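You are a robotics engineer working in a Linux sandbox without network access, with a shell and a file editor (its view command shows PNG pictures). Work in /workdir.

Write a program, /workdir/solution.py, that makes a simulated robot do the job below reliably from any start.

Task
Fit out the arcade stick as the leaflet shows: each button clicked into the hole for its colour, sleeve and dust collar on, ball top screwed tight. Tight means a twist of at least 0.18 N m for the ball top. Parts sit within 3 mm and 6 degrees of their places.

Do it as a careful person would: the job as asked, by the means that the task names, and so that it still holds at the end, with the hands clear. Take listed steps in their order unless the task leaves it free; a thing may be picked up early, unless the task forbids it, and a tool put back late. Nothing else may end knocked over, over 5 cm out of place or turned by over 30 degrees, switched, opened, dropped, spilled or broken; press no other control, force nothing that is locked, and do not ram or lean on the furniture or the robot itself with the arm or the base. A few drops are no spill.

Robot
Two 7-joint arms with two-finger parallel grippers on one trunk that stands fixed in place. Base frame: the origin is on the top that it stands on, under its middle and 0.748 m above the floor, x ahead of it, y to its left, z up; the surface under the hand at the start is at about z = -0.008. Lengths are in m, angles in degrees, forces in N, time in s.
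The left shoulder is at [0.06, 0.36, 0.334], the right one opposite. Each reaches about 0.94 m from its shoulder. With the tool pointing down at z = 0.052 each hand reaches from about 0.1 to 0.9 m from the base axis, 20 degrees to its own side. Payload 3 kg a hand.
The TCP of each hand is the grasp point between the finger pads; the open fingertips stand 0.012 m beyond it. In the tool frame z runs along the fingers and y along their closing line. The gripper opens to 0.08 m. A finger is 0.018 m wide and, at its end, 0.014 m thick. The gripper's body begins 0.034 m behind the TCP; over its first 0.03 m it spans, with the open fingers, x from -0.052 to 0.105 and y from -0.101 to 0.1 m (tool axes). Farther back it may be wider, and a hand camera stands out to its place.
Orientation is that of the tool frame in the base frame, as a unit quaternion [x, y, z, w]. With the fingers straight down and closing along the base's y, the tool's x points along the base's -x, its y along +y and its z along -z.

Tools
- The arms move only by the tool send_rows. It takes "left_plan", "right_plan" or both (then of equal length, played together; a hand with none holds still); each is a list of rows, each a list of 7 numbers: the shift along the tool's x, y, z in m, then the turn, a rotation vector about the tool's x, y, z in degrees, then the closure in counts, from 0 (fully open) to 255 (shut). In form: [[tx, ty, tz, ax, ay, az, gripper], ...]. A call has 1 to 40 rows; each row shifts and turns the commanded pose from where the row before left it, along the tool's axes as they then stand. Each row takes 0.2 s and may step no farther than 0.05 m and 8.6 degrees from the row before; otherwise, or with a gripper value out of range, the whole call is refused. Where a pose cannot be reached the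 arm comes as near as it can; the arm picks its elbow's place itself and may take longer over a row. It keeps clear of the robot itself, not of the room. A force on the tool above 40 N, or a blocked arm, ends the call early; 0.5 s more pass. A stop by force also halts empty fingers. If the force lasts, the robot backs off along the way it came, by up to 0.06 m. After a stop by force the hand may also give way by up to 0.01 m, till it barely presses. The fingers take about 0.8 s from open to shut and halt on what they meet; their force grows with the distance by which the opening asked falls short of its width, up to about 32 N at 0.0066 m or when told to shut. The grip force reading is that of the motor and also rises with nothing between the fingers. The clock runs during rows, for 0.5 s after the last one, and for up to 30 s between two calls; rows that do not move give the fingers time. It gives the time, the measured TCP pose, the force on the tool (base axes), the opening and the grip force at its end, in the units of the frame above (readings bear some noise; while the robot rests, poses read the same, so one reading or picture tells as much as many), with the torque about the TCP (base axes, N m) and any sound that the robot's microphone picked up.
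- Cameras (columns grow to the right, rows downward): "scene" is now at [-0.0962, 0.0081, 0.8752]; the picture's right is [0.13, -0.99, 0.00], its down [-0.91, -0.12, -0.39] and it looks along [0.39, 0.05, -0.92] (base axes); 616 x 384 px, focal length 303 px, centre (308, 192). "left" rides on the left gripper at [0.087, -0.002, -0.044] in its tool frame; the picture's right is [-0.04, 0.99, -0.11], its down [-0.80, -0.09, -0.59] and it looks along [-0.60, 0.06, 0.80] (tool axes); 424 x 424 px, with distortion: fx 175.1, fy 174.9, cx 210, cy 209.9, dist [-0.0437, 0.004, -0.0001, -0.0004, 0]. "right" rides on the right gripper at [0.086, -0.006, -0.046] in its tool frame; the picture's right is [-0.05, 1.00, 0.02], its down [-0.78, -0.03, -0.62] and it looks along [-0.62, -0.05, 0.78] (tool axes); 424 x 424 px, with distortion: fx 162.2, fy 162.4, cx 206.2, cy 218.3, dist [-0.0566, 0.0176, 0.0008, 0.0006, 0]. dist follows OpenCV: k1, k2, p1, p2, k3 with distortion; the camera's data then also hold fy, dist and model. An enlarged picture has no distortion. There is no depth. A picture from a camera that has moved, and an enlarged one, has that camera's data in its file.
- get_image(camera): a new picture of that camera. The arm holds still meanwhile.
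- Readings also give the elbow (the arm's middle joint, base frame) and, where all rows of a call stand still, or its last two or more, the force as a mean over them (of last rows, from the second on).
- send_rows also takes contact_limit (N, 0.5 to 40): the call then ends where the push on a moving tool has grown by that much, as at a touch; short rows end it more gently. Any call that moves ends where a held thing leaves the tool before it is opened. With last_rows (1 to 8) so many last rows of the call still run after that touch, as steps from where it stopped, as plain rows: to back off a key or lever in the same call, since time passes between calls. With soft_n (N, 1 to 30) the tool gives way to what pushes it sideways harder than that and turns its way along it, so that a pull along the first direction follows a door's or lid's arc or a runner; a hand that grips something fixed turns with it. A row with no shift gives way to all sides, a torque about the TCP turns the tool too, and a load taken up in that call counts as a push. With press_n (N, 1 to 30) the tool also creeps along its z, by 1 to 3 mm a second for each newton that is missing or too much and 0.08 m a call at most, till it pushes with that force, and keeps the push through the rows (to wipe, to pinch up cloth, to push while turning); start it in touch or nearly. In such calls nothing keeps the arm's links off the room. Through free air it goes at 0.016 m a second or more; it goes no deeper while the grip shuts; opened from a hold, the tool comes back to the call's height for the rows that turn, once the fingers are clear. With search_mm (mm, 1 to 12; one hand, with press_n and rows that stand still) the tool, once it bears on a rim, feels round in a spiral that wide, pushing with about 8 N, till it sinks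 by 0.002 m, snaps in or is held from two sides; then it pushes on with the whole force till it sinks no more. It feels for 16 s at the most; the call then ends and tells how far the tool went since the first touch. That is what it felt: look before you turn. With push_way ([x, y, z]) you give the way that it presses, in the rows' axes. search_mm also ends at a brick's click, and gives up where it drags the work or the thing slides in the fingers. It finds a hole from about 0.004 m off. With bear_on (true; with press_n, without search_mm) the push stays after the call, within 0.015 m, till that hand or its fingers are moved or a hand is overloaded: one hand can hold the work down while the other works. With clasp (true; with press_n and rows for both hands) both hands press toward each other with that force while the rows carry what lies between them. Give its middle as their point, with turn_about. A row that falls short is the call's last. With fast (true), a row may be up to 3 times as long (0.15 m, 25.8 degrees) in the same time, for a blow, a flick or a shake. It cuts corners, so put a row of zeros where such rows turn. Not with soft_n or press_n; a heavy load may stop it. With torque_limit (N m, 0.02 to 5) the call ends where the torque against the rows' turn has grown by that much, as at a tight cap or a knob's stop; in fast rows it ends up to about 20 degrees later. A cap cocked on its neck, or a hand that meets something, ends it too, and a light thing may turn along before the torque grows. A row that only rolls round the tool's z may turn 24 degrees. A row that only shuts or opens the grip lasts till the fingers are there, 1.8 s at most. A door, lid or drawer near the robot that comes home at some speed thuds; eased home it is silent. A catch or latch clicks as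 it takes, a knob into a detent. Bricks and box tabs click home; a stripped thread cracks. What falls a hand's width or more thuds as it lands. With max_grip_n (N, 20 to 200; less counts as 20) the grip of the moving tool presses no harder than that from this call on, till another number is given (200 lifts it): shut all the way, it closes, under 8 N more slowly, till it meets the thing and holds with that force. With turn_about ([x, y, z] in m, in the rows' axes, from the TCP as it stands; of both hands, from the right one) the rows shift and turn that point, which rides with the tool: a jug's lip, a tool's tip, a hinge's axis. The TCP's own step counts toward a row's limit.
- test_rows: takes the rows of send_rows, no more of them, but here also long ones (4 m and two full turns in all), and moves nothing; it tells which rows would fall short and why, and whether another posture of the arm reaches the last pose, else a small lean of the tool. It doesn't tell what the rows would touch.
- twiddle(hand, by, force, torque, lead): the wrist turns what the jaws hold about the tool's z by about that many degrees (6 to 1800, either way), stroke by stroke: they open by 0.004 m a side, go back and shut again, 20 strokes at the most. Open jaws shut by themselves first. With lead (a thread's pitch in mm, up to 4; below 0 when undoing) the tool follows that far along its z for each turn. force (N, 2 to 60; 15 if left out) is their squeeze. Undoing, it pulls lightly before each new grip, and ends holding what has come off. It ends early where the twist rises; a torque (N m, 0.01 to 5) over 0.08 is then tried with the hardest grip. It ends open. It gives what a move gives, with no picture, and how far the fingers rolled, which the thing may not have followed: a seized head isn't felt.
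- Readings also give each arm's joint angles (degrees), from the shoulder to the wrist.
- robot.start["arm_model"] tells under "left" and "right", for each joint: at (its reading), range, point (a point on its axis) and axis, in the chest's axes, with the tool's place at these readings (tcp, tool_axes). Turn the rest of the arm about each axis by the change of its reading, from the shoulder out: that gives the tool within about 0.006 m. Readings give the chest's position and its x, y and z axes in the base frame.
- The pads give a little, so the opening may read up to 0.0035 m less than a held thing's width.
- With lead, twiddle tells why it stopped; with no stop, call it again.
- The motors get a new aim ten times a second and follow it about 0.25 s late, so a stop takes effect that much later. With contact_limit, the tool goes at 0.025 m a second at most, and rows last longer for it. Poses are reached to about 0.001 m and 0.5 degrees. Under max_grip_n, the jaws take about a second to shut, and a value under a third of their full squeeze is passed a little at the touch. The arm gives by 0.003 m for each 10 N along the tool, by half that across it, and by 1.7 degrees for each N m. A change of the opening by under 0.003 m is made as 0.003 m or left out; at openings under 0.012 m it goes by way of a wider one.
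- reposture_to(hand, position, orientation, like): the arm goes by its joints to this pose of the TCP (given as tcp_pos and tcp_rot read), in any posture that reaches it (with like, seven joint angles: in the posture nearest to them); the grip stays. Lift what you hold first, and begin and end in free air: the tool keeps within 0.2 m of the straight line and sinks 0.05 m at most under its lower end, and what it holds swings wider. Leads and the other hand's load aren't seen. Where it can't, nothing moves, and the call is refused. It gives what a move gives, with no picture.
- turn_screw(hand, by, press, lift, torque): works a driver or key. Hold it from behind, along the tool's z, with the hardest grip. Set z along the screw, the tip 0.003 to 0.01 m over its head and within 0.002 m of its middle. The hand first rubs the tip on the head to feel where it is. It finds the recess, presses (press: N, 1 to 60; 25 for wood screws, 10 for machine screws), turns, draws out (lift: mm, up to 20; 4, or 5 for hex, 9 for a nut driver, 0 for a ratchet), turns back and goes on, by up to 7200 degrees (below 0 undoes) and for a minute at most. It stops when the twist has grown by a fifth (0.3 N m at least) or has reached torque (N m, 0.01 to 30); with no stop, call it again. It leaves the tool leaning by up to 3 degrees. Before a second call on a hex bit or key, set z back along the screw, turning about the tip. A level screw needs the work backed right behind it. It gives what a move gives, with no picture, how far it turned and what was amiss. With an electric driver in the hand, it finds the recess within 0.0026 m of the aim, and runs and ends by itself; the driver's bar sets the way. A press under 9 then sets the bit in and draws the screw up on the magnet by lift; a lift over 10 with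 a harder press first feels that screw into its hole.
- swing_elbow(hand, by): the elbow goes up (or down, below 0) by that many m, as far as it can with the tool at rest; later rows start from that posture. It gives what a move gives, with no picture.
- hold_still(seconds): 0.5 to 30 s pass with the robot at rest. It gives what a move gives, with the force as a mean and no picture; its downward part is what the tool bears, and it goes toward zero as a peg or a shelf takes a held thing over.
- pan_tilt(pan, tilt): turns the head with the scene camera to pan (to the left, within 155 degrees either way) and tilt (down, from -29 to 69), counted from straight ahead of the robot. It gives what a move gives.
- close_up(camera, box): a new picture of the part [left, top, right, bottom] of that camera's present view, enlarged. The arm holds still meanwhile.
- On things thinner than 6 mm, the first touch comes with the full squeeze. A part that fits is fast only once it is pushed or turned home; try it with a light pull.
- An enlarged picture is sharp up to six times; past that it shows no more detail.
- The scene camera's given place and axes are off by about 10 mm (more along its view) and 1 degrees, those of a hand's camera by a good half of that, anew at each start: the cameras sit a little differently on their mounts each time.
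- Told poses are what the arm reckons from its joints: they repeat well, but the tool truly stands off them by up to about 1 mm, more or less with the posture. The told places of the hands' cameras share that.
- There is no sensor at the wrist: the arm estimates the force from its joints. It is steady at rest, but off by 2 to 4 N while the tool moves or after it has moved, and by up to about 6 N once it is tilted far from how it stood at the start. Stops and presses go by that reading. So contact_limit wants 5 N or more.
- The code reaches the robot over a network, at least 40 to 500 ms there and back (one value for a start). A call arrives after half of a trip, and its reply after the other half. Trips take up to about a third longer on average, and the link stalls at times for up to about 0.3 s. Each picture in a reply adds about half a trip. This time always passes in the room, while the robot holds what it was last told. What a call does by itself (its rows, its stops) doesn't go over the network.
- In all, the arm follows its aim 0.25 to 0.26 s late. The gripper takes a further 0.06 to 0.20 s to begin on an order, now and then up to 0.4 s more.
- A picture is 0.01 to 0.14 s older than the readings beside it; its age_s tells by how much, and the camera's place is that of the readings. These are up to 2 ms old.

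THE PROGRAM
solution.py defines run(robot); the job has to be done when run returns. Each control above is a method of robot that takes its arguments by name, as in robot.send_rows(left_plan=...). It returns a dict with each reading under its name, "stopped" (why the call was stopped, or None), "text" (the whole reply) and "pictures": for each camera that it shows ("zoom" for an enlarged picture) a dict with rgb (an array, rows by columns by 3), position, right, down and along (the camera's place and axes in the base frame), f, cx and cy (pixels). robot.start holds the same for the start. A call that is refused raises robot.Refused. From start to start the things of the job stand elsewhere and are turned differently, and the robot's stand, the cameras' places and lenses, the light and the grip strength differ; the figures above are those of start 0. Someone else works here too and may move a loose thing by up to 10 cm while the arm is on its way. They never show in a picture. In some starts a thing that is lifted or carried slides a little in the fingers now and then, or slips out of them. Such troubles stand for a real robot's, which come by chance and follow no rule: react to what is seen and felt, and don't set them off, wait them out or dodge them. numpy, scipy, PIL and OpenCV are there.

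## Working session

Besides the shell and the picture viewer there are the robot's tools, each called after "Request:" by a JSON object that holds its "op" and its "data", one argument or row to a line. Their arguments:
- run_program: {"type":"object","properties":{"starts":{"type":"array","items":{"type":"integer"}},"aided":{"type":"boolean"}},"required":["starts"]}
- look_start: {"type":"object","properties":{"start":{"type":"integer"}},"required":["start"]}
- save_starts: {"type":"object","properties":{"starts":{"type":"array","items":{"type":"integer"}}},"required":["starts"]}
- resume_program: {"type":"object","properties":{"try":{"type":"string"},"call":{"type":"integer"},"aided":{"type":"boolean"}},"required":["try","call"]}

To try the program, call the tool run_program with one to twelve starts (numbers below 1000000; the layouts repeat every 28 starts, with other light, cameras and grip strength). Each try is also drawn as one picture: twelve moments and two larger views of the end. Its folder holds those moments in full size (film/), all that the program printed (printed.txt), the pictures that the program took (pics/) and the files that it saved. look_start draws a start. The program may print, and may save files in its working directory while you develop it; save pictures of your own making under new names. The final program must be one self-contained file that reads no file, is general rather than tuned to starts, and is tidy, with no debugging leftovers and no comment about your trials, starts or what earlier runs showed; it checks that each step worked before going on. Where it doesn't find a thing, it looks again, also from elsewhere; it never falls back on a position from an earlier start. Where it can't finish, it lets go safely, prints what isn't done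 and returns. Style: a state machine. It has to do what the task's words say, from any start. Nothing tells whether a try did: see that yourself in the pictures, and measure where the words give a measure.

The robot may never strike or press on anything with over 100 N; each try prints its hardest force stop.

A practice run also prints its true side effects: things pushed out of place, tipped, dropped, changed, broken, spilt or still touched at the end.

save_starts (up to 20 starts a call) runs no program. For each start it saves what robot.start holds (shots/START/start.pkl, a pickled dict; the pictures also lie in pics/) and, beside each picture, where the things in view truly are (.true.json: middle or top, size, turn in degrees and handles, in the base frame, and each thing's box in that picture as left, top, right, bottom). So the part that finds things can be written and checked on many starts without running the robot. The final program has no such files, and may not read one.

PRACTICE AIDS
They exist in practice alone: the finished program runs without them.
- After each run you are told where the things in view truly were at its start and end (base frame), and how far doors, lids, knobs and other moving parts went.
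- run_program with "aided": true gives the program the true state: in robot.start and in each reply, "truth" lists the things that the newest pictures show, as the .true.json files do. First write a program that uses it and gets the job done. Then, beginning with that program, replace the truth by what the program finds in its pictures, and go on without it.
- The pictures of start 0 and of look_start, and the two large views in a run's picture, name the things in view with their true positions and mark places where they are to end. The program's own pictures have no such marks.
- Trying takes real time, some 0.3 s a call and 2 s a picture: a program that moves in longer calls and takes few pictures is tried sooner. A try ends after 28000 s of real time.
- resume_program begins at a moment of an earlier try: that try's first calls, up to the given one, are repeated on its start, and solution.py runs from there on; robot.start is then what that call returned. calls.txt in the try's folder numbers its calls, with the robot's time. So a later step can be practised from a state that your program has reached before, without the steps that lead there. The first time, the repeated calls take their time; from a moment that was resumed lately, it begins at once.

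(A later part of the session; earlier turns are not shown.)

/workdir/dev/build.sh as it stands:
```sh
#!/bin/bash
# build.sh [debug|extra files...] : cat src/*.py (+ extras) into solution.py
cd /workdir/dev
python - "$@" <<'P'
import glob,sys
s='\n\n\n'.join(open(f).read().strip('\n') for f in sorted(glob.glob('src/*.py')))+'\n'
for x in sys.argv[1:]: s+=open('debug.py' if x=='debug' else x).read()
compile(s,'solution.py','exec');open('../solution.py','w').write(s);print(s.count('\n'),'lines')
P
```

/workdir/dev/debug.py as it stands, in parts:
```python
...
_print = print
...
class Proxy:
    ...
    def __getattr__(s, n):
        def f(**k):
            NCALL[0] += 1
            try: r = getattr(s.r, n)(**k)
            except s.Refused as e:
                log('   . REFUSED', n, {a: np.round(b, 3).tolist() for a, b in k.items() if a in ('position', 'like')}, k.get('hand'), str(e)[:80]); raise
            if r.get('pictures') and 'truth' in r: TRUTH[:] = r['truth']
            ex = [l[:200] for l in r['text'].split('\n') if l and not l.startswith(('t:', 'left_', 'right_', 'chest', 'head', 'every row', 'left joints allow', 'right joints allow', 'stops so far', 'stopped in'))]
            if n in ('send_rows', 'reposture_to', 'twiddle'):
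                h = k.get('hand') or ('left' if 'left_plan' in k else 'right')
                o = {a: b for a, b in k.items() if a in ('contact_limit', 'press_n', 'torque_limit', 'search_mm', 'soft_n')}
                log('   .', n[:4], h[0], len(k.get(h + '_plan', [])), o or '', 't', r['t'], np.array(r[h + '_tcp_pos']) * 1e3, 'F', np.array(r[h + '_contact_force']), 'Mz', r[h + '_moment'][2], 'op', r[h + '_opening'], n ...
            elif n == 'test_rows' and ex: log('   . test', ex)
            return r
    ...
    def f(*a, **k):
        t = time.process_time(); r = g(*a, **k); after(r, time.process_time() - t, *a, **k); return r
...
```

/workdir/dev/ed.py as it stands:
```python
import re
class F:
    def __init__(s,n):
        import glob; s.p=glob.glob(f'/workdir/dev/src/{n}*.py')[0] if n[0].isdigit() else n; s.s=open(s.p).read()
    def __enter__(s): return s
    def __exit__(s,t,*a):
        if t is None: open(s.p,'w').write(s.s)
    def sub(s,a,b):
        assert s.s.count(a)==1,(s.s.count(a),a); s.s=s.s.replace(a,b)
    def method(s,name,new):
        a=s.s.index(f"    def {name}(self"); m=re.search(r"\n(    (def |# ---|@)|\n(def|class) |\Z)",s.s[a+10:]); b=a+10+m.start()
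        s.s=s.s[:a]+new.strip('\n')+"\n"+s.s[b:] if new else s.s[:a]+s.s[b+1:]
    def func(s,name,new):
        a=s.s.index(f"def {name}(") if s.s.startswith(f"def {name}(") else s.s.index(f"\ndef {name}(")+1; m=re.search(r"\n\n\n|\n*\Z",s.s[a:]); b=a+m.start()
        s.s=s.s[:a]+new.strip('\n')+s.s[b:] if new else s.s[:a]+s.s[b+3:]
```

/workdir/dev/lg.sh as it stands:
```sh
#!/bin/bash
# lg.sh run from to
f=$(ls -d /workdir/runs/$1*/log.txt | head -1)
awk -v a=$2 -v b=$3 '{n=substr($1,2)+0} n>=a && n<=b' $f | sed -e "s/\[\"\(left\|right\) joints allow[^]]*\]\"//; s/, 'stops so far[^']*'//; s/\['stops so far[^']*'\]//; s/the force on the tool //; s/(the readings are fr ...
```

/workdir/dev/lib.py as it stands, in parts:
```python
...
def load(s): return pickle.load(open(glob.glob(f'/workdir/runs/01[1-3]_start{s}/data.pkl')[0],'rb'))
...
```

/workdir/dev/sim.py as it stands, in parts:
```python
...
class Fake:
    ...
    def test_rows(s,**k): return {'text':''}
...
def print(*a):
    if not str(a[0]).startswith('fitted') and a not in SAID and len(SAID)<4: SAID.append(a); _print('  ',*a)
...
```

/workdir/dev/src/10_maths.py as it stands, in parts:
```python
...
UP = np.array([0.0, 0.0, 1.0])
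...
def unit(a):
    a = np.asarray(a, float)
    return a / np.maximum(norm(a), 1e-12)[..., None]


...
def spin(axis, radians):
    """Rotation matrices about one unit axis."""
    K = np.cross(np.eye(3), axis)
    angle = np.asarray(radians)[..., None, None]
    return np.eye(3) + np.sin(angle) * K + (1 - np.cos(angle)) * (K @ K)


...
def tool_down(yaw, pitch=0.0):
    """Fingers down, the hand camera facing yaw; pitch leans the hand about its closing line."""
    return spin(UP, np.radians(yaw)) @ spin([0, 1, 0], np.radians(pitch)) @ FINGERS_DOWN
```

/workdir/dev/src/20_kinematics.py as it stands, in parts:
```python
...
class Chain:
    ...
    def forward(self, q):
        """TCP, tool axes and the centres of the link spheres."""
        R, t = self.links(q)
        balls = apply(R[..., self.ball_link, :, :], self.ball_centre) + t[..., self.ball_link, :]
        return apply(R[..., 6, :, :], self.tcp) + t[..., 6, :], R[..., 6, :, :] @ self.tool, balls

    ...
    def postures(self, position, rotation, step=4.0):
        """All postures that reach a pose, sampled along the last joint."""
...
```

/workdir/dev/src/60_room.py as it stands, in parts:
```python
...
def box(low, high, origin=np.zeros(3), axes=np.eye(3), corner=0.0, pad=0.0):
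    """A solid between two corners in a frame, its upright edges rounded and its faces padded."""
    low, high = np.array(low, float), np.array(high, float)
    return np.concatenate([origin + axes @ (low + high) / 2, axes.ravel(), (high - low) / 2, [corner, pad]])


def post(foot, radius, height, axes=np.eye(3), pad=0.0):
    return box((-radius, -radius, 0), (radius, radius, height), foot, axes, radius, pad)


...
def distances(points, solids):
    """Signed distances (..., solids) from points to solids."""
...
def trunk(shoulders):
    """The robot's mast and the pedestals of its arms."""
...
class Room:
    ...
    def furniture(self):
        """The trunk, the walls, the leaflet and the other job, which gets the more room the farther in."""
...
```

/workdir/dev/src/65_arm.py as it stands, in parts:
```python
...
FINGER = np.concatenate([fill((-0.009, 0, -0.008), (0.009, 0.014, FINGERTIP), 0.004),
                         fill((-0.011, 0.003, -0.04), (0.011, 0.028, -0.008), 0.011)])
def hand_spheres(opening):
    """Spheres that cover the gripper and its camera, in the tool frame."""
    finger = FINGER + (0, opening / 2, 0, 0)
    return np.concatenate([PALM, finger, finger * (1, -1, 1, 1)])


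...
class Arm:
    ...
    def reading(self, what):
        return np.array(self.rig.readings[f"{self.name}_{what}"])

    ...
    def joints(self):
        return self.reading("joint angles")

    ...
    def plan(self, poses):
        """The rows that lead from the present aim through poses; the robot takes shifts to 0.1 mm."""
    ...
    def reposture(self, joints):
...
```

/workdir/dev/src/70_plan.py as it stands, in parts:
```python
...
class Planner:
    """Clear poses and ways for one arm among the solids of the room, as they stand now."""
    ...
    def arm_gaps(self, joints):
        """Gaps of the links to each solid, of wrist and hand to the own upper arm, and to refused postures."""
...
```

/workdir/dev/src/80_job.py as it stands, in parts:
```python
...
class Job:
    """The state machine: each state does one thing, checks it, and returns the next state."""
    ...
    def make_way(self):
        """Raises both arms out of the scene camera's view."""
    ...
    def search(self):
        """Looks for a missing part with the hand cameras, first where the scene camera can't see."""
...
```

```bash
cd /workdir/dev
python - <<'P'
from ed import F
with F('debug.py') as f:
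    f.sub("            NCALL[0] += 1\n","            NCALL[0] += 1\n            assert NCALL[0] < 1500 and time.time() - T0 < 2400, 'DEV LIMIT'\n")
P
./lg.sh 025_start1 345 372 170; echo ...; ./lg.sh 025_start1 373 436 170 | grep -av "\. repo\|found \(ball\|collar\|sleeve\)"; echo ...;  ./lg.sh 025_start1 466 472 200
```

```text
[345] . repo r 0 t 562.8 [283. 299.7 101.8] F [-1.6 -2. 0.6] Mz -0.13 op 0.0 [ 37 49 40 94 -40 46 -75] 
[346] . repo r 0 t 566.2 [261.7 384.9 102. ] F [-0.7 -2. 1.3] Mz -0.18 op 0.0 [ 42 64 48 74 -50 52 -174] 
[347] . send r 2 t 568.1 [261.8 384.8 102.1] F [-0.7 -2. 1.3] Mz -0.18 op 0.0451 
[348] found green button [261.7 384. 13.5] tilt 0.0 s 0.89 err [-1.3 -0. 0.5] truetilt 0
[349] STATE -> grasp cpu 0.4
[350] . send r 5 t 571.3 [262. 384.3 49.8] F [-1.2 0.4 1.6] Mz -0.11 op 0.0451 
[351] . send r 9 {'contact_limit': 6} t 574.0 [261.4 383.9 24.7] F [-1.8 0.1 1.2] Mz -0.15 op 0.0451 
[352] . send r 2 t 575.9 [261.4 383.9 24.4] F [-1.9 0.1 1.2] Mz -0.15 op 0.0298 
[353] . send r 7 t 578.2 [261.6 383.4 102.3] F [ 0.9 -0.1 1.1] Mz -0.2 op 0.0298 
[353] STATE -> carry cpu 0.0
[354] fit check_grip green button [261.6 383.8 91.4] tilt 0.0 s 0.67 err [-0.4 -0.2 0.4] truetilt 0 moved [ 0.3 -0.2 0. ]
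[354] fit check_grip green button [261.7 385.3 92.4] tilt 1.7 s 0.88 err [-0.3 1.3 1.4] truetilt 0 moved [ 2. -0.1 -0.7]
[355] . send r 19 t 581.3 [292. 300.8 101.6] F [-0.4 -1. -0.8] Mz -0.09 op 0.0 row 7 : the held thing left the tool 
[355] PRINT carry: stopped in row 7 (right hand): the held thing left the tool
[356] . send r 2 t 582.7 [292. 300.8 101.5] F [-0.2 -0.2 0.1] Mz -0.03 op 0.0 
[357] . send r 1 t 583.8 [292. 300.9 102.6] F [ 0.2 1.1 -0.5] Mz -0.05 op 0.0 
[358] . repo r 0 t 586.4 [428.7 155.5 161.8] F [-1.5 -0.1 -0.2] Mz -0.08 op 0.0 [ 27 35 36 101 -40 63 -108] 
[359] . repo r 0 t 588.1 [487.9 -17.7 239.6] F [-0.5 0. 0.1] Mz 0.03 op 0.0 [ 16 22 33 106 -31 82 -85] 
[360] . repo r 0 t 590.3 [ 513. -169.9 403.5] F [-0.4 -0.7 0.8] Mz -0.1 op 0.0 [ 6 -3 22 110 -12 88 -40] 
[361] . repo r 0 t 592.5 [ 449.2 -280.1 550.1] F [ 1. -1.9 -0.8] Mz -0.2 op 0.0 [ -7 -28 14 114 6 94 5] 
[371] fit follow_case case s 1.00 moved [ 0.1 -0. 0. ] 0.15
[371] found sleeve [165.9 131. 12.2] tilt 0.0 s 1.00 
[371] found green button [332.3 351.9 13. ] tilt 180.0 s 0.90 err [-1.7 -0.1 -0. ] truetilt 180
[371] found collar [519.6 -46.7 5.2] tilt 0.0 s 0.87 err [ 1.6 -1.7 0.2] truetilt 0
[371] found ball top [364. 367.5 15.5] tilt 0.0 s 0.78 err [-1. 0.5 0.5] truetilt 0
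[371] fit is_seated green button [350.6 147.8 40.9] tilt 0.1 s 0.45 err [ 69.6 -62.2 -1.1] truetilt 0 moved [-0.5 0.6 -3. ]
[371] STATE -> search cpu 3.0
[371] STATE -> choose cpu 0.0
[371] STATE -> approach cpu 0.2
[371] stance Step(kind='green button', hole=4) right cost 133.8 pitch -10 yaw -150 [332.3 351.9 16. ]
[372] . repo r 0 t 604.5 [ 513.4 -168.8 403.2] F [-1.8 -1.8 1. ] Mz 0.06 op 0.0 [ 5 -3 23 110 -12 88 -40] 
...
[376] . send r 2 t 613.4 [332.4 351.2 102.7] F [ 0.4 -1.2 1.3] Mz -0.17 op 0.0452 
[377] found green button [332.8 352. 12.6] tilt 180.0 s 0.77 err [-1.2 -0. -0.4] truetilt 180
[378] STATE -> grasp cpu 1.4
[379] . send r 5 t 616.9 [332.9 351.6 49.7] F [1. 0.3 0.7] Mz -0.21 op 0.0452 
[380] . send r 12 {'contact_limit': 6} t 620.3 [332.7 351.2 16.4] F [ 0.8 -1.5 2.3] Mz -0.03 op 0.0452 
[381] . send r 2 t 621.8 [332.9 351.2 16.6] F [ 0.8 -1.5 2.3] Mz -0.02 op 0.0294 
[382] . send r 8 t 625.1 [332.2 352.3 101.9] F [-0.8 -1.5 -0.6] Mz -0.15 op 0.0294 
[382] STATE -> carry cpu 0.0
[383] fit check_grip green button [332.5 352.8 98.6] tilt 179.8 s 0.54 err [-1.5 0.8 0.6] truetilt 180 moved [ 0. 0.4 -0.7]
[383] fit check_grip green button [334.2 353.3 98.8] tilt 178.4 s 0.97 err [0.2 1.3 0.8] truetilt 180 moved [ 1.7 0.8 -1.2]
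[383] STATE -> set_down cpu 0.0
[384] . REFUSED reposture_to {'position': [0.252, 0.429, 0.111], 'like': [56.72, 65.272, 24.737, 58.504, 15.559, 51.676, -26.496]} right it found no way there; nothing mo
[386] . REFUSED reposture_to {'position': [0.262, 0.457, 0.102], 'like': [59.239, 63.843, 21.974, 66.709, 50.918, 28.252, 82.608]} right it found no way there; nothing mo
[388] . send r 29 t 641.3 [261.4 456.7 102.5] F [-0.5 -1. 1.7] Mz -0.07 op 0.0294 
[390] . send r 19 {'contact_limit': 6} t 646.4 [261.5 456.8 28.1] F [ 1.4 -3.1 2.4] Mz -0.03 op 0.0294 
[391] . send r 14 {'contact_limit': 6} t 649.7 [261.9 456.6 18.4] F [-0.3 -2.6 3.6] Mz -0.19 op 0.0294 row 12 : changed by as much as was asked 
[392] . send r 2 t 651.2 [261.9 456.6 18.3] F [-0.2 -2.4 2.9] Mz -0.18 op 0.0374 
[393] . send r 9 t 654.0 [261.8 456.8 102.8] F [ 0.9 -1.2 0.4] Mz -0.09 op 0.0374 
[393] STATE -> choose cpu 4.0
[393] STATE -> approach cpu 3.5
[393] stance Step(kind='green button', hole=4) right cost 9.7 pitch 30 yaw -90 [260. 460. 24.]
[396] . send r 2 t 667.3 [259.7 460. 101.8] F [-1.1 -2.8 4.1] Mz -0.07 op 0.0454 
[398] STATE -> choose cpu 1.1
[398] STATE -> recover cpu 0.0
[399] . send r 2 t 670.8 [259.7 460. 101.8] F [-1.1 -2.8 4.2] Mz -0.08 op 0.0454 
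[400] . send r 1 t 672.0 [259.7 460. 101.8] F [-1.1 -2.7 4.1] Mz -0.08 op 0.0454 
[415] fit follow_case case s 1.00 moved [ 0.1 -0. 0. ] 0.16
[415] fit is_seated green button [351. 146.5 41. ] tilt 0.1 s 0.33 err [ 70. -63.5 -1. ] truetilt 0 moved [-0.1 -0.7 -2.9]
[415] STATE -> search cpu 3.4
[421] found green button [251.4 474.1 12.8] tilt 180.0 s 0.90 err [-0.6 0.1 -0.2] truetilt 180
[421] STATE -> choose cpu 2.0
[421] STATE -> approach cpu 0.6
[421] stance Step(kind='green button', hole=4) right cost 117.9 pitch 50 yaw -60 [251.4 474.1 17.2]
[423] . send r 2 t 710.6 [251.5 474.1 102.2] F [-1. -2.3 2.9] Mz -0.2 op 0.0454 
[424] found green button [251.7 474.1 12.7] tilt 180.0 s 0.90 err [-0.3 0.1 -0.3] truetilt 180
[425] STATE -> grasp cpu 0.6
[426] . send r 5 t 714.1 [251.2 474.4 50.7] F [ 0.6 -2. 2.7] Mz 0.05 op 0.0454 
[427] . send r 12 {'contact_limit': 6} t 717.4 [251.1 473.7 16.3] F [ 0.4 -2. 3.6] Mz -0.12 op 0.0454 
[428] . send r 2 t 719.1 [251.2 473.8 16.6] F [ 0.5 -1.9 3.7] Mz -0.13 op 0.0297 
[429] . send r 8 t 721.6 [251. 474. 101.8] F [ 1.6 -1.5 1.5] Mz -0.1 op 0.0297 
[429] STATE -> carry cpu 0.0
[430] fit check_grip green button [251.3 473.9 97.9] tilt 180.0 s 0.97 err [-0.7 -0.1 -0.1] truetilt 180 moved [-0.2 -0.3 -0.2]
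[430] fit check_grip green button [251.3 473.9 97.9] tilt 179.5 s 1.00 err [-0.7 -0.1 -0.1] truetilt 180 moved [-0.2 -0.3 -0.2]
[430] STATE -> set_down cpu 0.0
[433] . test ["right hand would fall short: row 5 (row 5: the arm would meet the robot's body; short by 0.014 m and 0.0 degrees; no clear posture reaches the last pose fr
[433] PRINT set_down: the arm can't go down there
[434] . send r 2 t 732.9 [260. 456.1 102.4] F [0.3 0.2 2.6] Mz -0.06 op 0.0297 
[435] . send r 1 t 734.0 [260. 456.1 102.4] F [0.3 0.2 2.6] Mz -0.06 op 0.0297 
[435] STATE -> carry cpu 0.0
[436] fit check_grip green button [259.8 460.4 100.8] tilt 107.9 s 0.88 err [-1.2 1.4 -0.2] truetilt 108 moved [-0.2 -0.1 0.8]
[436] fit check_grip green button [259.8 461. 100.6] tilt 106.9 s 1.00 err [-1.2 2. -0.4] truetilt 108 moved [-0.7 -0. 1.2]
[436] STATE -> set_down cpu 0.0
...
[466] . test ["right hand would fall short: row 5 (row 5: the arm would meet the robot's body; short by 0.013 m and 0.0 degrees; no clear posture reaches the last pose from here)"]
[466] PRINT finish: the arm can't go down there
[467] . send r 17 {'contact_limit': 6} t 797.9 [259.9 456.1 51.7] F [ 0.8 -0.7 0.6] Mz -0.1 op 0.0297 
[468] . send r 17 {'contact_limit': 6} t 801.8 [259.9 456.4 24.5] F [ 1.4 -1.4 1.5] Mz 0.04 op 0.0297 ["right hand out of reach, approached as far as the arm can: row 12 (row 12: the arm would meet th
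[469] . send r 10 {'contact_limit': 6} t 804.7 [259.9 456.4 24.6] F [ 1.4 -1.5 1.5] Mz 0.03 op 0.0297 
[470] . send r 1 {'contact_limit': 6} t 805.9 [259.9 456.4 24.6] F [ 1.4 -1.5 1.5] Mz 0.03 op 0.0297 
[471] . send r 1 {'contact_limit': 6} t 807.0 [259.9 456.4 24.6] F [ 1.4 -1.5 1.5] Mz 0.03 op 0.0297 
[472] . send r 1 {'contact_limit': 6} t 808.1 [259.9 456.4 24.6] F [ 1.4 -1.5 1.5] Mz 0.04 op 0.0297 
```

```bash
cd /workdir/dev && ./lg.sh 025_start0 100 135 150 | grep -av "\. repo\|found \(ball\|collar\|sleeve\|blue\|yellow\|green\)\|STATE"; echo ...; ./lg.sh 025_start0 380 450 150 | grep -a "sleeve\|STATE" | head -20; echo == 2; ./lg.sh 025_start2 138 152 210 | grep -av "STATE\|fit\|found"; echo ...;  ./lg.sh 025_start2 398 408 210 | grep -av "STATE\|fit\|found"; echo == 4;  ./lg.sh 025_start4 215 240 230 | grep -av "STATE\|fit\|found"
```

```text
[101] . send r 5 t 168.0 [ 528.8 -146.1 43.9] F [-0.5 0.9 1.7] Mz 0.0 op 0.0489 
[102] . send r 9 {'contact_limit': 6} t 170.6 [ 529. -145.8 19.1] F [-0.2 1. 2.6] Mz 0.06 op 0.0489 
[103] . send r 2 t 172.0 [ 529. -145.3 18.7] F [0.1 0.6 2.5] Mz 0.06 op 0.0333 
[104] . send r 7 t 174.1 [ 529. -145.4 100.2] F [-0.7 -0.1 -0.7] Mz -0.07 op 0.0 row 7 : the held thing left the tool 
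[104] PRINT grasp: stopped in row 7 (right hand): the held thing left the tool
[105] . send r 2 t 175.3 [ 529. -145.5 100. ] F [-0.9 0.4 0.1] Mz -0.09 op 0.0 
[106] . send r 1 t 176.3 [ 529. -145.5 100. ] F [-0.9 0.5 0. ] Mz -0.09 op 0.0 
[118] found red button [335.2 422.7 6.5] tilt 0.0 s 0.83 err [-0.8 0.7 0.5] truetilt 0
[118] found red button [588.8 -71.1 8.9] tilt 83.0 s 0.80 err [ 0.8 0.9 -0.1] truetilt 84
[118] fit is_seated red button [287. 97.3 38. ] tilt 0.1 s 0.31 err [ -49. -324.7 32. ] truetilt 0 moved [-0.1 -1. -2.7]
[118] stance Step(kind='red button', hole=2) right cost 7.5 pitch 10 yaw -105 [335.2 422.7 18.7]
[123] . send r 2 t 203.7 [334.9 422.3 99.8] F [ 1.3 -0.3 1.3] Mz -0.01 op 0.0489 
[124] found red button [336.3 421.4 7.1] tilt 0.0 s 0.97 err [ 0.3 -0.6 1.1] truetilt 0
[126] . send r 5 t 206.5 [336.4 421.7 45.7] F [-0.3 0.3 0.2] Mz -0.11 op 0.0489 
[127] . send r 9 {'contact_limit': 6} t 209.1 [336.3 421.4 19. ] F [0.5 0.2 1.2] Mz 0.0 op 0.0489 
[128] . send r 2 t 210.7 [336.4 421.3 20. ] F [1. 0.5 2.7] Mz -0.04 op 0.0333 
[129] . send r 7 t 213.0 [336.7 421.4 99.6] F [ 0.4 0.9 -0.7] Mz -0.14 op 0.0333 
[130] fit check_grip red button [336.2 422. 87.4] tilt 0.0 s 0.81 err [0.2 0. 1.4] truetilt 0 moved [ 0.5 -0.6 -0.6]
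[130] fit check_grip red button [336.2 422.7 88.1] tilt 1.1 s 0.82 err [0.2 0.7 2.1] truetilt 0 moved [ 1.3 -0.7 -1.1]
[131] . send r 17 t 217.9 [288.1 97.2 99.7] F [0.1 0.8 1.2] Mz -0.07 op 0.0333 
[132] stance Step(kind='red button', hole=2) right cost 2.3 pitch 10 yaw -110 [287.5 97.6 63.8]
[133] fit look_at_case case s 0.82 moved [-0.6 0.4 -0.1] 0.10
[134] fit check_grip red button [287.3 98.6 87.4] tilt 0.1 s 0.94 err [-0.7 0.6 1.4] truetilt 0 moved [ 0.5 -0.6 0.2]
[134] fit check_grip red button [287.3 99. 87.8] tilt 0.8 s 0.97 err [-0.7 1. 1.8] truetilt 0 moved [ 0.9 -0.7 -0.1]
[135] . send r 5 {'contact_limit': 10} t 221.1 [287.5 97.4 76.2] F [-0.2 -0.5 2.3] Mz 0.01 op 0.0333 
...
[380] STATE -> tick_off cpu 0.2
[380] STATE -> choose cpu 0.0
[380] STATE -> recover cpu 0.0
[395] fit is_seated sleeve [270.1 275. 59.5] tilt 0.0 s 0.27 moved [-0.6 1. 1.4]
[395] STATE -> search cpu 3.1
[400] found sleeve [202.2 299.2 51.8] tilt 90.0 s 0.58 
[407] found sleeve [ 67.4 -23.3 5.7] tilt 0.0 s 0.64 err [ -8.6 -26.3 -0.3] truetilt 0
== 2
[138] . send r 7 t 186.4 [ 318.8 -218.1 98.1] F [-0.5 -0.1 -1.8] Mz -0.11 op 0.0314 
[142] . send r 24 t 192.6 [409.5 -29.5 117.3] F [-0.8 -0.7 -0.6] Mz 0.03 op 0.0314 
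[143] PRINT carry: the robot finds no way there
[144] . send r 2 t 193.7 [409.3 -29.6 117.2] F [-1. -0.1 -0.3] Mz -0.02 op 0.0314 
[145] . send r 1 t 194.4 [409.2 -29.6 117.1] F [-0.8 0.1 -1. ] Mz 0.04 op 0.0314 
[147] . repo r 0 t 196.8 [412.2 49. 133.6] F [-0.4 -2.2 -1.9] Mz 0.06 op 0.0314 [ 0 29 58 136 75 -14 -62] 
[148] . repo r 0 t 198.5 [364.7 128. 158.8] F [-0.6 -0.9 -0.1] Mz -0.01 op 0.0314 [ 13 24 51 135 55 -6 -27] 
[149] . repo r 0 t 200.3 [276.6 120. 122.7] F [ 0.7 1. -0.3] Mz -0.01 op 0.0314 [ 32 17 34 142 24 8 18] 
[150] . repo r 0 t 202.1 [221.1 52.5 95.6] F [-0.2 1.2 -0.5] Mz 0.01 op 0.0314 [ 50 11 17 148 -8 22 64] 
[151] stance Step(kind='blue button', hole=1) right cost 2.4 pitch 0 yaw 10 [221.6 52.9 61.1]
...
[399] . send l 7 t 510.6 [ 172.6 -129.2 145.5] F [-0.6 0.7 -2. ] Mz 0.09 op 0.0316 
[402] . send l 13 t 515.3 [251.9 68.9 103.9] F [ 0.2 0.7 -0.2] Mz 0.2 op 0.0316 row 13 : the arm was blocked ['the left forearm leant on something, up to 31 N']
[402] PRINT carry: stopped in row 13 (left hand): the arm was blocked
[403] . send l 2 t 516.3 [251.9 68.9 103.8] F [ 0.1 0.8 -0.2] Mz 0.18 op 0.0316 
[404] . send l 1 t 517.1 [251.9 68.9 103.8] F [ 0.2 0.7 -0.3] Mz 0.2 op 0.0316 
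[406] . repo l 0 t 519.4 [304.5 123.3 92. ] F [-0.6 -2.6 -0.8] Mz -0.02 op 0.0316 [-42 12 79 159 -16 32 -76] 
[407] . repo l 0 t 520.9 [311. 123.1 129.6] F [ 0. -0.3 -1.9] Mz -0.04 op 0.0316 [-31 -2 72 152 12 50 -96] 
[408] . repo l 0 t 522.4 [273.2 96.6 114.8] F [ 2.5 -0.8 -0.9] Mz 0.07 op 0.0316 [ -30 -12 81 158 39 43 -114] 
== 4
[215] . send r 4 t 322.3 [344.4 224.6 90.8] F [-1.7 -0.1 1.4] Mz -0.06 op 0.0 
[215] stance Step(kind='blue button', hole=7) right cost 8.5 pitch 10 yaw -0 [171. 261.9 16.9]
[217] . test ["right hand would fall short: row 16 (row 16: the arm would meet the robot's body; short by 0.005 m and 2.0 degrees; no clear posture reaches the last pose from here; it does with the tool turned by [0"]
[217] stance Step(kind='blue button', hole=7) right cost 8.5 pitch 15 yaw -0 [171. 261.9 16.9]
[218] . repo r 0 t 327.5 [248.4 241.2 103.2] F [-0.4 0.5 1.8] Mz -0.04 op 0.0 [ 36 44 40 101 -26 54 41] 
[219] . repo r 0 t 329.8 [170.6 262. 97.7] F [ 0.2 -0.3 1.7] Mz 0.12 op 0.0 [ 24 59 61 103 -44 54 101] 
[220] . send r 2 t 331.3 [170.5 262. 97.6] F [-0.1 -0.4 1.8] Mz 0.09 op 0.0485 
[222] . test ["right hand would fall short: row 2, 3, 4, 5 (row 2: the arm would meet the robot's body; short by 0.015 m and 0.0 degrees; no clear posture reaches the last pose from here; it does with the tool turne"]
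[222] stance Step(kind='blue button', hole=7) right cost 8.8 pitch 15 yaw -0 [170.2 262.9 17. ]
[223] . repo r 0 t 334.3 [170.4 262.9 97.6] F [-0.4 -0.2 2.3] Mz 0.0 op 0.0485 [ 24 59 61 103 -44 54 101] 
[224] . send r 2 t 335.4 [170.4 262.9 97.7] F [-0.4 -0.2 2.3] Mz 0.02 op 0.0485 
[226] . test ["right hand would fall short: row 2, 3, 4, 5 (row 2: the arm would meet the robot's body; short by 0.015 m and 0.0 degrees; no clear posture reaches the last pose from here; it does with the tool turne"]
[226] stance Step(kind='blue button', hole=7) left cost 18.3 pitch 15 yaw -0 [170.1 262.5 17.1]
[227] . repo r 0 t 340.0 [416.8 105.2 191.7] F [-0.3 0.4 2.5] Mz 0.1 op 0.0485 [ 16 30 43 106 -26 67 68] 
[228] . repo r 0 t 342.5 [ 519. -108.5 369.8] F [-0.1 1.5 2. ] Mz -0.07 op 0.0485 [ 3 1 30 110 -10 80 37] 
[229] . repo r 0 t 344.4 [ 450. -279.9 549.5] F [-0.9 0.5 1. ] Mz -0.01 op 0.0485 [ -8 -28 14 113 7 94 5] 
[230] . repo l 0 t 346.4 [530.8 132.9 421.5] F [-0.6 -2.1 0.5] Mz -0.09 op 0.0 [-13 -16 27 126 44 63 -26] 
[231] . repo l 0 t 348.2 [555. 123.6 280. ] F [-1.8 -1.4 -0.6] Mz -0.03 op 0.0 [-21 -5 42 138 83 34 -59] 
[232] . repo l 0 t 350.1 [431.5 200.9 122.2] F [ 0.5 -1.3 0.2] Mz -0.15 op 0.0 [-30 7 59 151 123 4 -92] 
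[233] . repo l 0 t 351.9 [169.6 262. 98.1] F [-0.4 -1. -0.2] Mz -0.12 op 0.0 [ -38 18 75 163 160 -26 -122] 
[234] . send l 2 t 353.6 [170. 262.3 97.6] F [-0.4 -0.7 -0.2] Mz -0.11 op 0.049 
[236] . test ["left hand would fall short: row 2, 3, 4, 5 (row 2: the arm would meet the robot's body; short by 0.015 m and 0.0 degrees; no clear posture reaches the last pose from here; it does with the tool turned"]
[236] stance Step(kind='blue button', hole=7) left cost 17.7 pitch 15 yaw -0 [170.4 262.4 16.9]
[237] . repo l 0 t 356.9 [170. 262.3 97.6] F [-0.3 -0.7 -0.2] Mz -0.11 op 0.049 [ -38 19 75 163 159 -26 -122] 
[238] . send l 2 t 358.1 [170. 262.3 97.6] F [-0.4 -0.7 -0.2] Mz -0.1 op 0.049 
[240] . test ["left hand would fall short: row 2, 3, 4, 5 (row 2: the arm would meet the robot's body; short by 0.015 m and 0.0 degrees; no clear posture reaches the last pose from here; it does with the tool turned"]
[240] stance Step(kind='blue button', hole=7) right cost 9.2 pitch 15 yaw -0 [170.3 262.4 16.9]
```

```bash
cd /workdir/dev && grep -a "REFUSED" ../runs/025_start2/log.txt | cut -c1-170 | awk 'NR%3==1' | head -12;  ./lg.sh 025_start2 384 402 170 | grep -av "STATE\|fit\|found"; cat > stl.py <<'P'
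from lib import *
import lib,io
class Un(pickle.Unpickler):
    def persistent_load(s,n): return vars(lib).get(n)
def state(run,call=None):
    fs=sorted(glob.glob(f'/workdir/runs/{run}/state_*.pkl'),key=lambda f:int(f.split('_')[-1][:-4]))
    f=[x for x in fs if call is None or int(x.split('_')[-1][:-4])<=call]
    j=Un(open(f[0] if call is None else f[-1],'rb')).load()[0]; return j
P
python - <<'P'
from stl import *
j=state('025_start2',405); a=j.arms[0]; P=Planner(a,j.room,.03); g=P.arm_gaps(a.joints[None])[0]
print(a.joints,a.reading('elbow'),j.room.wall,np.sort(g)[:4],np.argsort(g)[:4],len(P.solids)); print(j.rig.readings['text'][-600:])
c=a.chain.forward(a.joints)[2]; print(np.c_[c,a.chain.ball_radius,distances(c,[j.room.furniture()[10]])-a.chain.ball_radius[:,None]][2:15].round(3))
P
```

```text
[140]    . REFUSED reposture_to {'position': [0.409, -0.029, 0.117], 'like': [11.508, 14.7, 38.925, 146.11, 66.652, -1.182, -56.52]} right it found no way there; nothing 
[226]    . REFUSED reposture_to {'position': [0.151, 0.109, 0.097], 'like': [16.492, 18.038, 64.466, 152.274, 139.382, -25.524, -162.385]} left it found no way there; not
[238]    . REFUSED reposture_to {'position': [0.151, 0.108, 0.096], 'like': [26.96, 14.968, 51.982, 150.199, 149.434, -24.092, -173.557]} left it found no way there; noth
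[285]    . REFUSED reposture_to {'position': [0.189, 0.095, 0.096], 'like': [19.394, 19.802, 54.054, 145.991, 143.425, -27.257, -134.701]} left it found no way there; not
[344]    . REFUSED reposture_to {'position': [0.284, 0.109, 0.11], 'like': [34.035, 1.806, 30.568, 159.307, 111.663, -5.109, -142.969]} left it found no way there; nothin
[352]    . REFUSED reposture_to {'position': [0.28, -0.012, 0.126], 'like': [33.356, 4.45, 29.35, 151.368, 92.163, 14.864, -117.611]} left it found no way there; nothing 
[355]    . REFUSED reposture_to {'position': [0.283, -0.018, 0.123], 'like': [26.642, 6.141, 30.368, 149.743, 59.559, 25.499, -65.221]} left it found no way there; nothin
[385]    . REFUSED reposture_to {'position': [0.077, -0.209, 0.098], 'like': [35.755, 35.092, 47.752, 130.34, 13.095, 15.968, 93.465]} left it found no way there; nothing
[384] . repo l 0 t 490.0 [ 236.2 -126.2 93.9] F [ 3.2 2.4 -1.7] Mz -0.07 op 0.0 [ 23 30 53 138 72 -7 -11] 
[386] . test ['left hand would fall short: row 9 (row 9: the arm would meet the other arm; short by 0.01 m and 3.0 degrees; no clear posture reaches the last pose from he
[386] stance Step(kind='green button', hole=4) left cost 9.9 pitch -15 yaw -105 [ 76.9 -209.4 18.4]
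[387] . repo l 0 t 495.3 [ 135.9 -219.9 124.8] F [ 2.4 0.8 -0.2] Mz -0.1 op 0.0 [ 30 33 49 133 9 7 4] 
[388] . repo l 0 t 497.6 [ 77. -209.1 98.1] F [ 2.5 -0.1 -0.3] Mz 0.07 op 0.0 [ 36 35 46 128 -56 21 21] 
[389] . send l 2 t 499.1 [ 77. -209. 98.] F [ 2.5 0. -0.4] Mz 0.05 op 0.0478 
[392] . send l 5 t 501.1 [ 77.7 -208.3 44.8] F [ 0.7 1.2 -0.5] Mz 0.17 op 0.0478 
[393] . send l 9 {'contact_limit': 6} t 503.5 [ 77.6 -208.3 19.2] F [ 2.6 1. -1.1] Mz 0.1 op 0.0478 
[394] . send l 2 t 505.1 [ 77.5 -208.3 19.2] F [ 2.6 0.9 -1. ] Mz 0.1 op 0.0316 
[395] . send l 7 t 507.1 [ 77.4 -208.3 98.8] F [1.3 0.2 0.3] Mz -0.04 op 0.0316 
[399] . send l 7 t 510.6 [ 172.6 -129.2 145.5] F [-0.6 0.7 -2. ] Mz 0.09 op 0.0316 
[402] . send l 13 t 515.3 [251.9 68.9 103.9] F [ 0.2 0.7 -0.2] Mz 0.2 op 0.0316 row 13 : the arm was blocked ['the left forearm leant on something, up to 31 N']
[402] PRINT carry: stopped in row 13 (left hand): the arm was blocked
[-47.7  27.2  81.  165.5 -44.2  14.  -54.8] [0.2252 0.421  0.6092] (array([ 0.35  ,  0.508 , -0.0069]), np.float64(0.007999829339886808)) [-0.0304  0.0205  0.1178  0.1248] [10 59  6 19] 59
165.5, -44.2, 14.0, -54.8]
left_elbow: [0.2252, 0.421, 0.6092]
right_tcp_pos: [0.45, -0.28, 0.5504]
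right_tcp_rot: [0.002, 1.0, -0.001, -0.001]
right_contact_force: [0.2, 0.9, -1.1]
right_moment: [-0.03, -0.14, -0.01]
right_opening: 0.0472
right_grasp_force: 0.0
right_joint angles: [-7.6, -27.8, 13.8, 113.4, 6.4, 93.8, 5.3]
right_elbow: [-0.0131, -0.3298, 0.6511]
left joints allow a turn about the tool's z of: [10.0, -240.0]
chest position: [-0.0001, -0.0001, 0.3341]
chest axes: [[1.0, 0.0, 0.0], [0.0, 1.0, 0.0], [0.0, 0.0, 1.0]]
head pan, tilt: [0.1, 65.9]
stops so far: 2, the hardest at 40 N
[[ 0.091  0.394  0.423  0.064  0.036]
 [ 0.112  0.417  0.485  0.064  0.013]
 [ 0.134  0.441  0.548  0.064 -0.011]
 [ 0.197  0.375  0.636  0.06   0.06 ]
 [ 0.225  0.42   0.609  0.06   0.015]
 [ 0.254  0.466  0.582  0.06  -0.03 ]
 [ 0.292  0.352  0.566  0.062  0.081]
 [ 0.286  0.324  0.513  0.062  0.109]
 [ 0.281  0.296  0.46   0.062  0.137]
 [ 0.201  0.26   0.442  0.042  0.193]
 [ 0.196  0.237  0.398  0.042  0.216]
 [ 0.192  0.213  0.354  0.042  0.24 ]
 [ 0.196  0.187  0.3    0.062  0.246]]
```

```bash
cd /workdir/dev && sed -n 150,153p ../runs/025_start2/calls.txt | cut -c1-200; grep -ah "\. test" ../runs/025_start[024]/log.txt | sed 's/.*(row [0-9]*: //; s/; short.*//' | sort | uniq -c
cat > exp/e27.py <<'P'

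def run(robot):
    import re
    j = Job(robot); j.make_way(); arm=j.arms[1]; out=[]; rep=[]
    def go(p,R):
        Q=arm.chain.postures(np.array(p),R,2); arm.reposture(Q[np.argmin(np.abs(Q[:,2])+np.abs(Q[:,4]))])
    def probe(tag,a,b,R):
        t=robot.test_rows(**arm.plan([(a+.1*UP,R)]+[(p,R) for p in np.linspace(a,b,39)]))['text']
        m=re.search(r'\(row (\d+): ([^;]*); short by ([\d.]+)',t)
        out.append((tag,a,b,R,arm.joints,m and (int(m[1]),m[2],float(m[3]))))
    t0=time.time()
    go((.33,.15,.25),tool_down(45)); rng=np.random.default_rng(1)
    for n in range(110):
        th=rng.uniform(-105,10); d=spin(UP,np.radians(th))[:,0]; yaw=rng.uniform(-90,180); pitch=rng.uniform(0,30)*np.sign(np.cos(np.radians(yaw-th)))
        c=np.array([.06,.36,rng.uniform(.012,.04)]); probe('ped',c+.24*d,c+.088*d,tool_down(yaw,pitch))
        if time.time()-t0>300: break
    go((.3,-.1,.25),tool_down(45))
    for n in range(16):
        th=rng.uniform(-80,20); d=spin(UP,np.radians(th))[:,0]; c=np.array([0,0,.02]); probe('mast',c+.19*d,c+0*d,tool_down(rng.uniform(-90,180),0))
        if time.time()-t0>400: break
    for q6 in (-5,-15,-22,-28):
        for q7 in range(-195,106,25):
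            q=np.array([0,-10,0,100,0,q6,q7*(1 if q6 in(-5,-22) else -1)-(0 if q6 in(-5,-22) else 90)],float)
            try: arm.reposture(q); rep.append((q,arm.joints))
            except Setback as e: rep.append((q,None))
    pickle.dump((out,rep),open('probe.pkl','wb')); _print(len(out),time.time()-t0)
P
./build.sh debug exp/e27.py
```

```text
150 202.2 s close_up
151 202.4 s close_up
152 204.0 s send_rows
153 204.1 s close_up
      1 the arm would meet the other arm
     18 the arm would meet the robot's body
2045 lines
```

Request:
{"op": "run_program", "data": {
  "starts": [4],
  "aided": true
}}

```text
start 4: the program ran to its end; ended at 128 s after 185 calls; force stops 0; side effects: none; picture: runs/026_start4/film.png
truly, at the start (base frame, m): arcade stick case middle [0.324, 0.223, 0.035], turned -94.0 degrees; dust collar middle [0.489, 0.26, -0.004], turned -114.0 degrees; red arcade button middle [0.261, 0.003, 0.005], turned 1.0 degrees; blue arcade button middle [0.344, 0.465, 0.005], turned -126.0 degrees; green arcade button middle [0.16, -0.023, 0.005], turned 21.0 degrees; yellow arcade button middle [0.409, 0.44, 0.005], turned -25.0 degrees; green arcade button middle [0.486, 0.04, 0.005], turned -55.0 degrees; yellow arcade button middle [0.082, 0.079, 0.005], turned -79.0 degrees; red arcade button middle [0.476, 0.185, 0.005], turned 180.0 degrees; blue arcade button middle [0.171, 0.262, 0.005], turned -21.0 degrees; ball top middle [0.451, 0.112, 0.008], turned -20.0 degrees; dust filter middle [0.403, -0.12, -0.005], turned -56.0 degrees; dust filter middle [0.316, -0.112, -0.005], turned -75.0 degrees; white fan middle [0.449, -0.197, -0.003], turned -36.0 degrees; arcade stick leaflet middle [0.641, 0.372,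 0.114], turned -92.0 degrees; dust filter middle [0.231, -0.106, -0.005], turned -71.0 degrees
truly, at the end (base frame, m): arcade stick case middle [0.324, 0.223, 0.035], turned -94.0 degrees; dust collar middle [0.489, 0.26, -0.004], turned -114.0 degrees; red arcade button middle [0.261, 0.003, 0.005], turned 1.0 degrees; blue arcade button middle [0.344, 0.465, 0.005], turned -126.0 degrees; green arcade button middle [0.16, -0.023, 0.005], turned 21.0 degrees; yellow arcade button middle [0.409, 0.44, 0.005], turned -25.0 degrees; green arcade button middle [0.486, 0.04, 0.005], turned -55.0 degrees; yellow arcade button middle [0.082, 0.079, 0.005], turned -79.0 degrees; red arcade button middle [0.476, 0.185, 0.005], turned 180.0 degrees; blue arcade button middle [0.171, 0.262, 0.005], turned -21.0 degrees; ball top middle [0.451, 0.112, 0.008], turned -20.0 degrees; second window sash middle [0.873, -0.042, 0.74], turned to 0.0 degrees (shut 0.0, open 80.0)
truly, parts that move: second window handle turns from 0 (shut) to 90 (open) degrees: 0 at the start, 0 to 0 on the way, 0 at the end; second window sash turns from 0 (shut) to 80 (open) degrees: 0 at the start, 0 to 0 on the way, 0 at the end
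126 116.56682062149048
```

```bash
cd /workdir/dev && cat > t_probe.py <<'P'
from stl import *
out,rep=pickle.load(open('../runs/026_start4/probe.pkl','rb'))
j=state('025_start4'); arm=j.arms[1]
P
python - <<'P'
from t_probe import *
from collections import Counter
print(Counter((o[0],o[5] and o[5][1]) for o in out))
for q6 in (-5,-15,-22,-28): print(q6,[(int(q[6]),None if r is None else int(abs(r-q).max())) for q,r in rep if q[5]==q6])
H=hand_spheres(.08); S=j.room.trunk[4:7]
rows=[]
for tag,a,b,R,q,m in out:
    if tag=='ped' and m and m[0]>2 and 'meet' in m[1]:
        p=np.linspace(a,b,39)[m[0]-2]+.002*unit(a-b); c=p+H[:,:3]@R.T; g=distances(c,S)-H[:,3:]; i,k=np.unravel_index(g.argmin(),g.shape)
        rows.append((m[1][-8:],k,round(g.min()*1e3),(H[i]*1e3).round().astype(int).tolist(),((c[i]-(.06,.36,0))*1e3).round().astype(int).tolist()))
for r in sorted(rows)[::3]: print(*r)
P
```

```text
Counter({('ped', "the arm would meet the robot's body"): 102, ('mast', "the arm would meet the robot's body"): 9, ('ped', 'the arm would meet the other arm'): 7, ('mast', 'joint 2, 4 at its end (1 is at the shoulder)'): 7, ('ped', 'the arm is stretched'): 1})
-5 [(-195, 8), (-170, 0), (-145, 2), (-120, 3), (-95, 2), (-70, 2), (-45, 2), (-20, 1), (5, 1), (30, 1), (55, 3), (80, 5), (105, 4)]
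-15 [(105, 5), (80, 5), (55, 16), (30, 5), (5, 16), (-20, 5), (-45, 16), (-70, 0), (-95, 12), (-120, 24), (-145, 8), (-170, 20), (-195, 6)]
-22 [(-195, 7), (-170, 0), (-145, 2), (-120, 4), (-95, 2), (-70, 0), (-45, 1), (-20, 0), (5, 0), (30, 3), (55, 1), (80, 2), (105, 2)]
-28 [(105, 2), (80, 3), (55, 2), (30, 1), (5, 5), (-20, 3), (-45, 1), (-70, 1), (-95, 1), (-120, 3), (-145, 3), (-170, 3), (-195, 3)]
t's body 0 9 [-5, -50, 8, 4] [85, -60, 30]
t's body 0 14 [-5, 50, 8, 4] [48, -106, 20]
t's body 0 19 [-5, -50, 8, 4] [82, -88, 8]
t's body 0 25 [-5, 44, 8, 4] [62, -112, 23]
t's body 0 27 [-5, 50, 8, 4] [34, -123, 15]
t's body 1 10 [-22, 93, -44, 10] [-30, -92, 74]
t's body 1 13 [22, 93, -44, 10] [92, 20, 83]
t's body 1 14 [94, -10, -43, 16] [71, -76, 106]
t's body 1 15 [94, -10, -43, 16] [88, 56, 69]
t's body 1 16 [-22, 93, -44, 10] [90, -40, 68]
t's body 1 17 [22, 93, -44, 10] [82, -57, 65]
t's body 1 17 [94, -10, -43, 16] [103, -1, 113]
t's body 1 18 [22, 93, -44, 10] [79, -64, 62]
t's body 1 18 [94, -10, -43, 16] [73, -78, 100]
t's body 1 19 [22, -93, -44, 10] [86, -54, 65]
t's body 1 19 [94, 10, -43, 16] [34, -102, 77]
t's body 1 20 [94, 10, -43, 16] [104, -29, 82]
t's body 1 21 [-22, 93, -44, 10] [90, -51, 61]
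t's body 1 21 [94, 10, -43, 16] [17, -108, 95]
t's body 1 22 [94, 10, -43, 16] [105, -31, 105]
t's body 1 23 [-22, 93, -44, 10] [51, -94, 63]
t's body 1 24 [-22, -93, -44, 10] [30, -103, 71]
t's body 1 25 [-22, 93, -44, 10] [96, -48, 58]
t's body 1 26 [-22, -78, -44, 10] [104, -28, 84]
t's body 1 26 [94, -10, -43, 16] [110, -28, 86]
t's body 1 27 [-32, 0, -56, 22] [56, -109, 81]
t's body 1 28 [0, 72, -73, 32] [130, 11, 97]
t's body 1 30 [-32, 0, -56, 22] [110, -58, 101]
t's body 1 31 [-32, 0, -56, 22] [81, -97, 91]
t's body 1 34 [-32, 0, -56, 22] [74, -106, 73]
ther arm 1 16 [22, 93, -44, 10] [97, -1, 79]
```

```bash
cd /workdir/dev && python - <<'P'
from t_probe import *
H=hand_spheres(.08)
D=[(np.linspace(a,b,39)[m[0]-2]+.002*unit(a-b),R) for tag,a,b,R,q,m in out if tag=='ped' and m and m[0]>2 and 'meet' in m[1]]
def hand(x):
    px,py,pz,bump,cam,camw,camz,fin=x
    F=FINGER+(0,.04,0,fin)
    def fl(lo,hi,r,n): return np.array([(*c,r) for c in itertools.product(*[np.linspace(a+r,b-r,k) for a,b,k in zip(lo,hi,n)])])
    return np.concatenate([fl((-px,-py,-.1),(px,py,-pz),.01,(3,11,4)),fl((-bump,-.022,-.1),(-.01,.022,-.034),.022,(1,1,2)),fl((.025,-camw,-.085),(cam,camw,-camz),.016,(4,2,3)),F,F*(1,-1,1,1)])
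def ped(x):
    f=np.array([.06,.36,0]); return [box((-.155,-x[0],-.02),(x[1],x[0],.025),f,corner=x[2]),box((-.14,-x[3],0),(x[4],x[3],.11),f,corner=x[5]),post(f,x[6],.3)]
def res(x):
    h=hand(x[:8]); S=ped(x[8:]); return np.array([(distances(p+h[:,:3]@R.T,S)-h[:,3:]).min() for p,R in D])
x0=np.array([.032,.103,.0335,.054,.11,.026,.027,0,.11,.095,.07,.092,.09,.085,.075])
r=least_squares(lambda x:np.r_[res(x)/.002,(x-x0)/np.r_[.01,.001,.002,.02,.01,.01,.01,.002,[.02]*7]],x0,diff_step=None,jac='3-point',x_scale=.01,loss='soft_l1') if 0 else None
x=x0.copy(); w=np.r_[.01,.001,.002,.02,.01,.01,.01,.002,[.02]*7]
for it in range(15):
    e=res(x); J=np.array([(res(x+.0005*d)-e)/.0005 for d in np.eye(15)]).T; W=1/(.002**2+e**2)
    x-=.6*np.linalg.solve(J.T*W@J+np.diag(1/w**2),J.T*W@e+(x-x0)/w**2)
print((x*1e3).round(1)); print(np.sort(res(x)*1e3).round(0))
for tag,a,b,R,q,m in out:
    if tag=='mast':
        p=np.linspace(a,b,39)[m[0]-2]+.002*unit(a-b); c=p+H[:,:3]@R.T; g=distances(c,j.room.trunk[:4])-H[:,3:]
        print(m[0],m[1][-10:],(p*1e3).round(),(g.min(0)*1e3).round())
P
```

```text
[ 20.  102.9  33.2  58.7 110.6  18.1  39.7  -0.5 106.4  89.3  54.3  98.4  95.9  89.8  75. ]
[-9. -7. -6. -4. -4. -4. -4. -4. -3. -3. -3. -3. -3. -2. -2. -2. -2. -2. -2. -2. -2. -1. -1. -1. -1. -1. -1. -1. -1. -1. -1. -1. -1. -1. -1. -1. -0. -0. -0. -0. -0. -0. -0. -0. -0. -0.  0.  0.  0.
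  0.  0.  0.  0.  0.  0.  0.  0.  0.  0.  0.  0.  1.  1.  1.  1.  1.  1.  1.  1.  1.  1.  1.  1.  1.  1.  1.  1.  1.  2.  2.  2.  2.  2.  2.  3.  3.  3.  3.  4.  4.  4.  6.]
1  shoulder) [ 1. -2. 20.] [-17. -26. -39. -29.]
9 bot's body [145. -60.  20.] [15. 25. -5. 47.]
16 bot's body [121. -18.  20.] [  4. -22. -39.   9.]
8 bot's body [128. -99.  20.] [59. 67. 46. 88.]
25 bot's body [77.  8. 20.] [ -3. -23. -38.   3.]
1  shoulder) [ 1. -2. 20.] [-16. -26. -37. -26.]
1  shoulder) [ 1. -2. 20.] [-15. -26. -39. -28.]
1  shoulder) [ 1. -2. 20.] [-17. -26. -35. -26.]
24 bot's body [ 75. -34.  20.] [  4. -14. -24.   7.]
1  shoulder) [ 0. -2. 20.] [-16. -26. -39. -27.]
19 bot's body [106. -15.  20.] [ -3. -23. -23.   2.]
1  shoulder) [ 1. -2. 20.] [-16. -26. -35. -25.]
1  shoulder) [ 1. -2. 20.] [-16. -26. -39. -29.]
14 bot's body [127.  37.  20.] [  4. -15. -39.  10.]
17 bot's body [116. -18.  20.] [  3. -22. -20.   7.]
14 bot's body [132.   1.  20.] [ -3. -15. -25.  11.]
```

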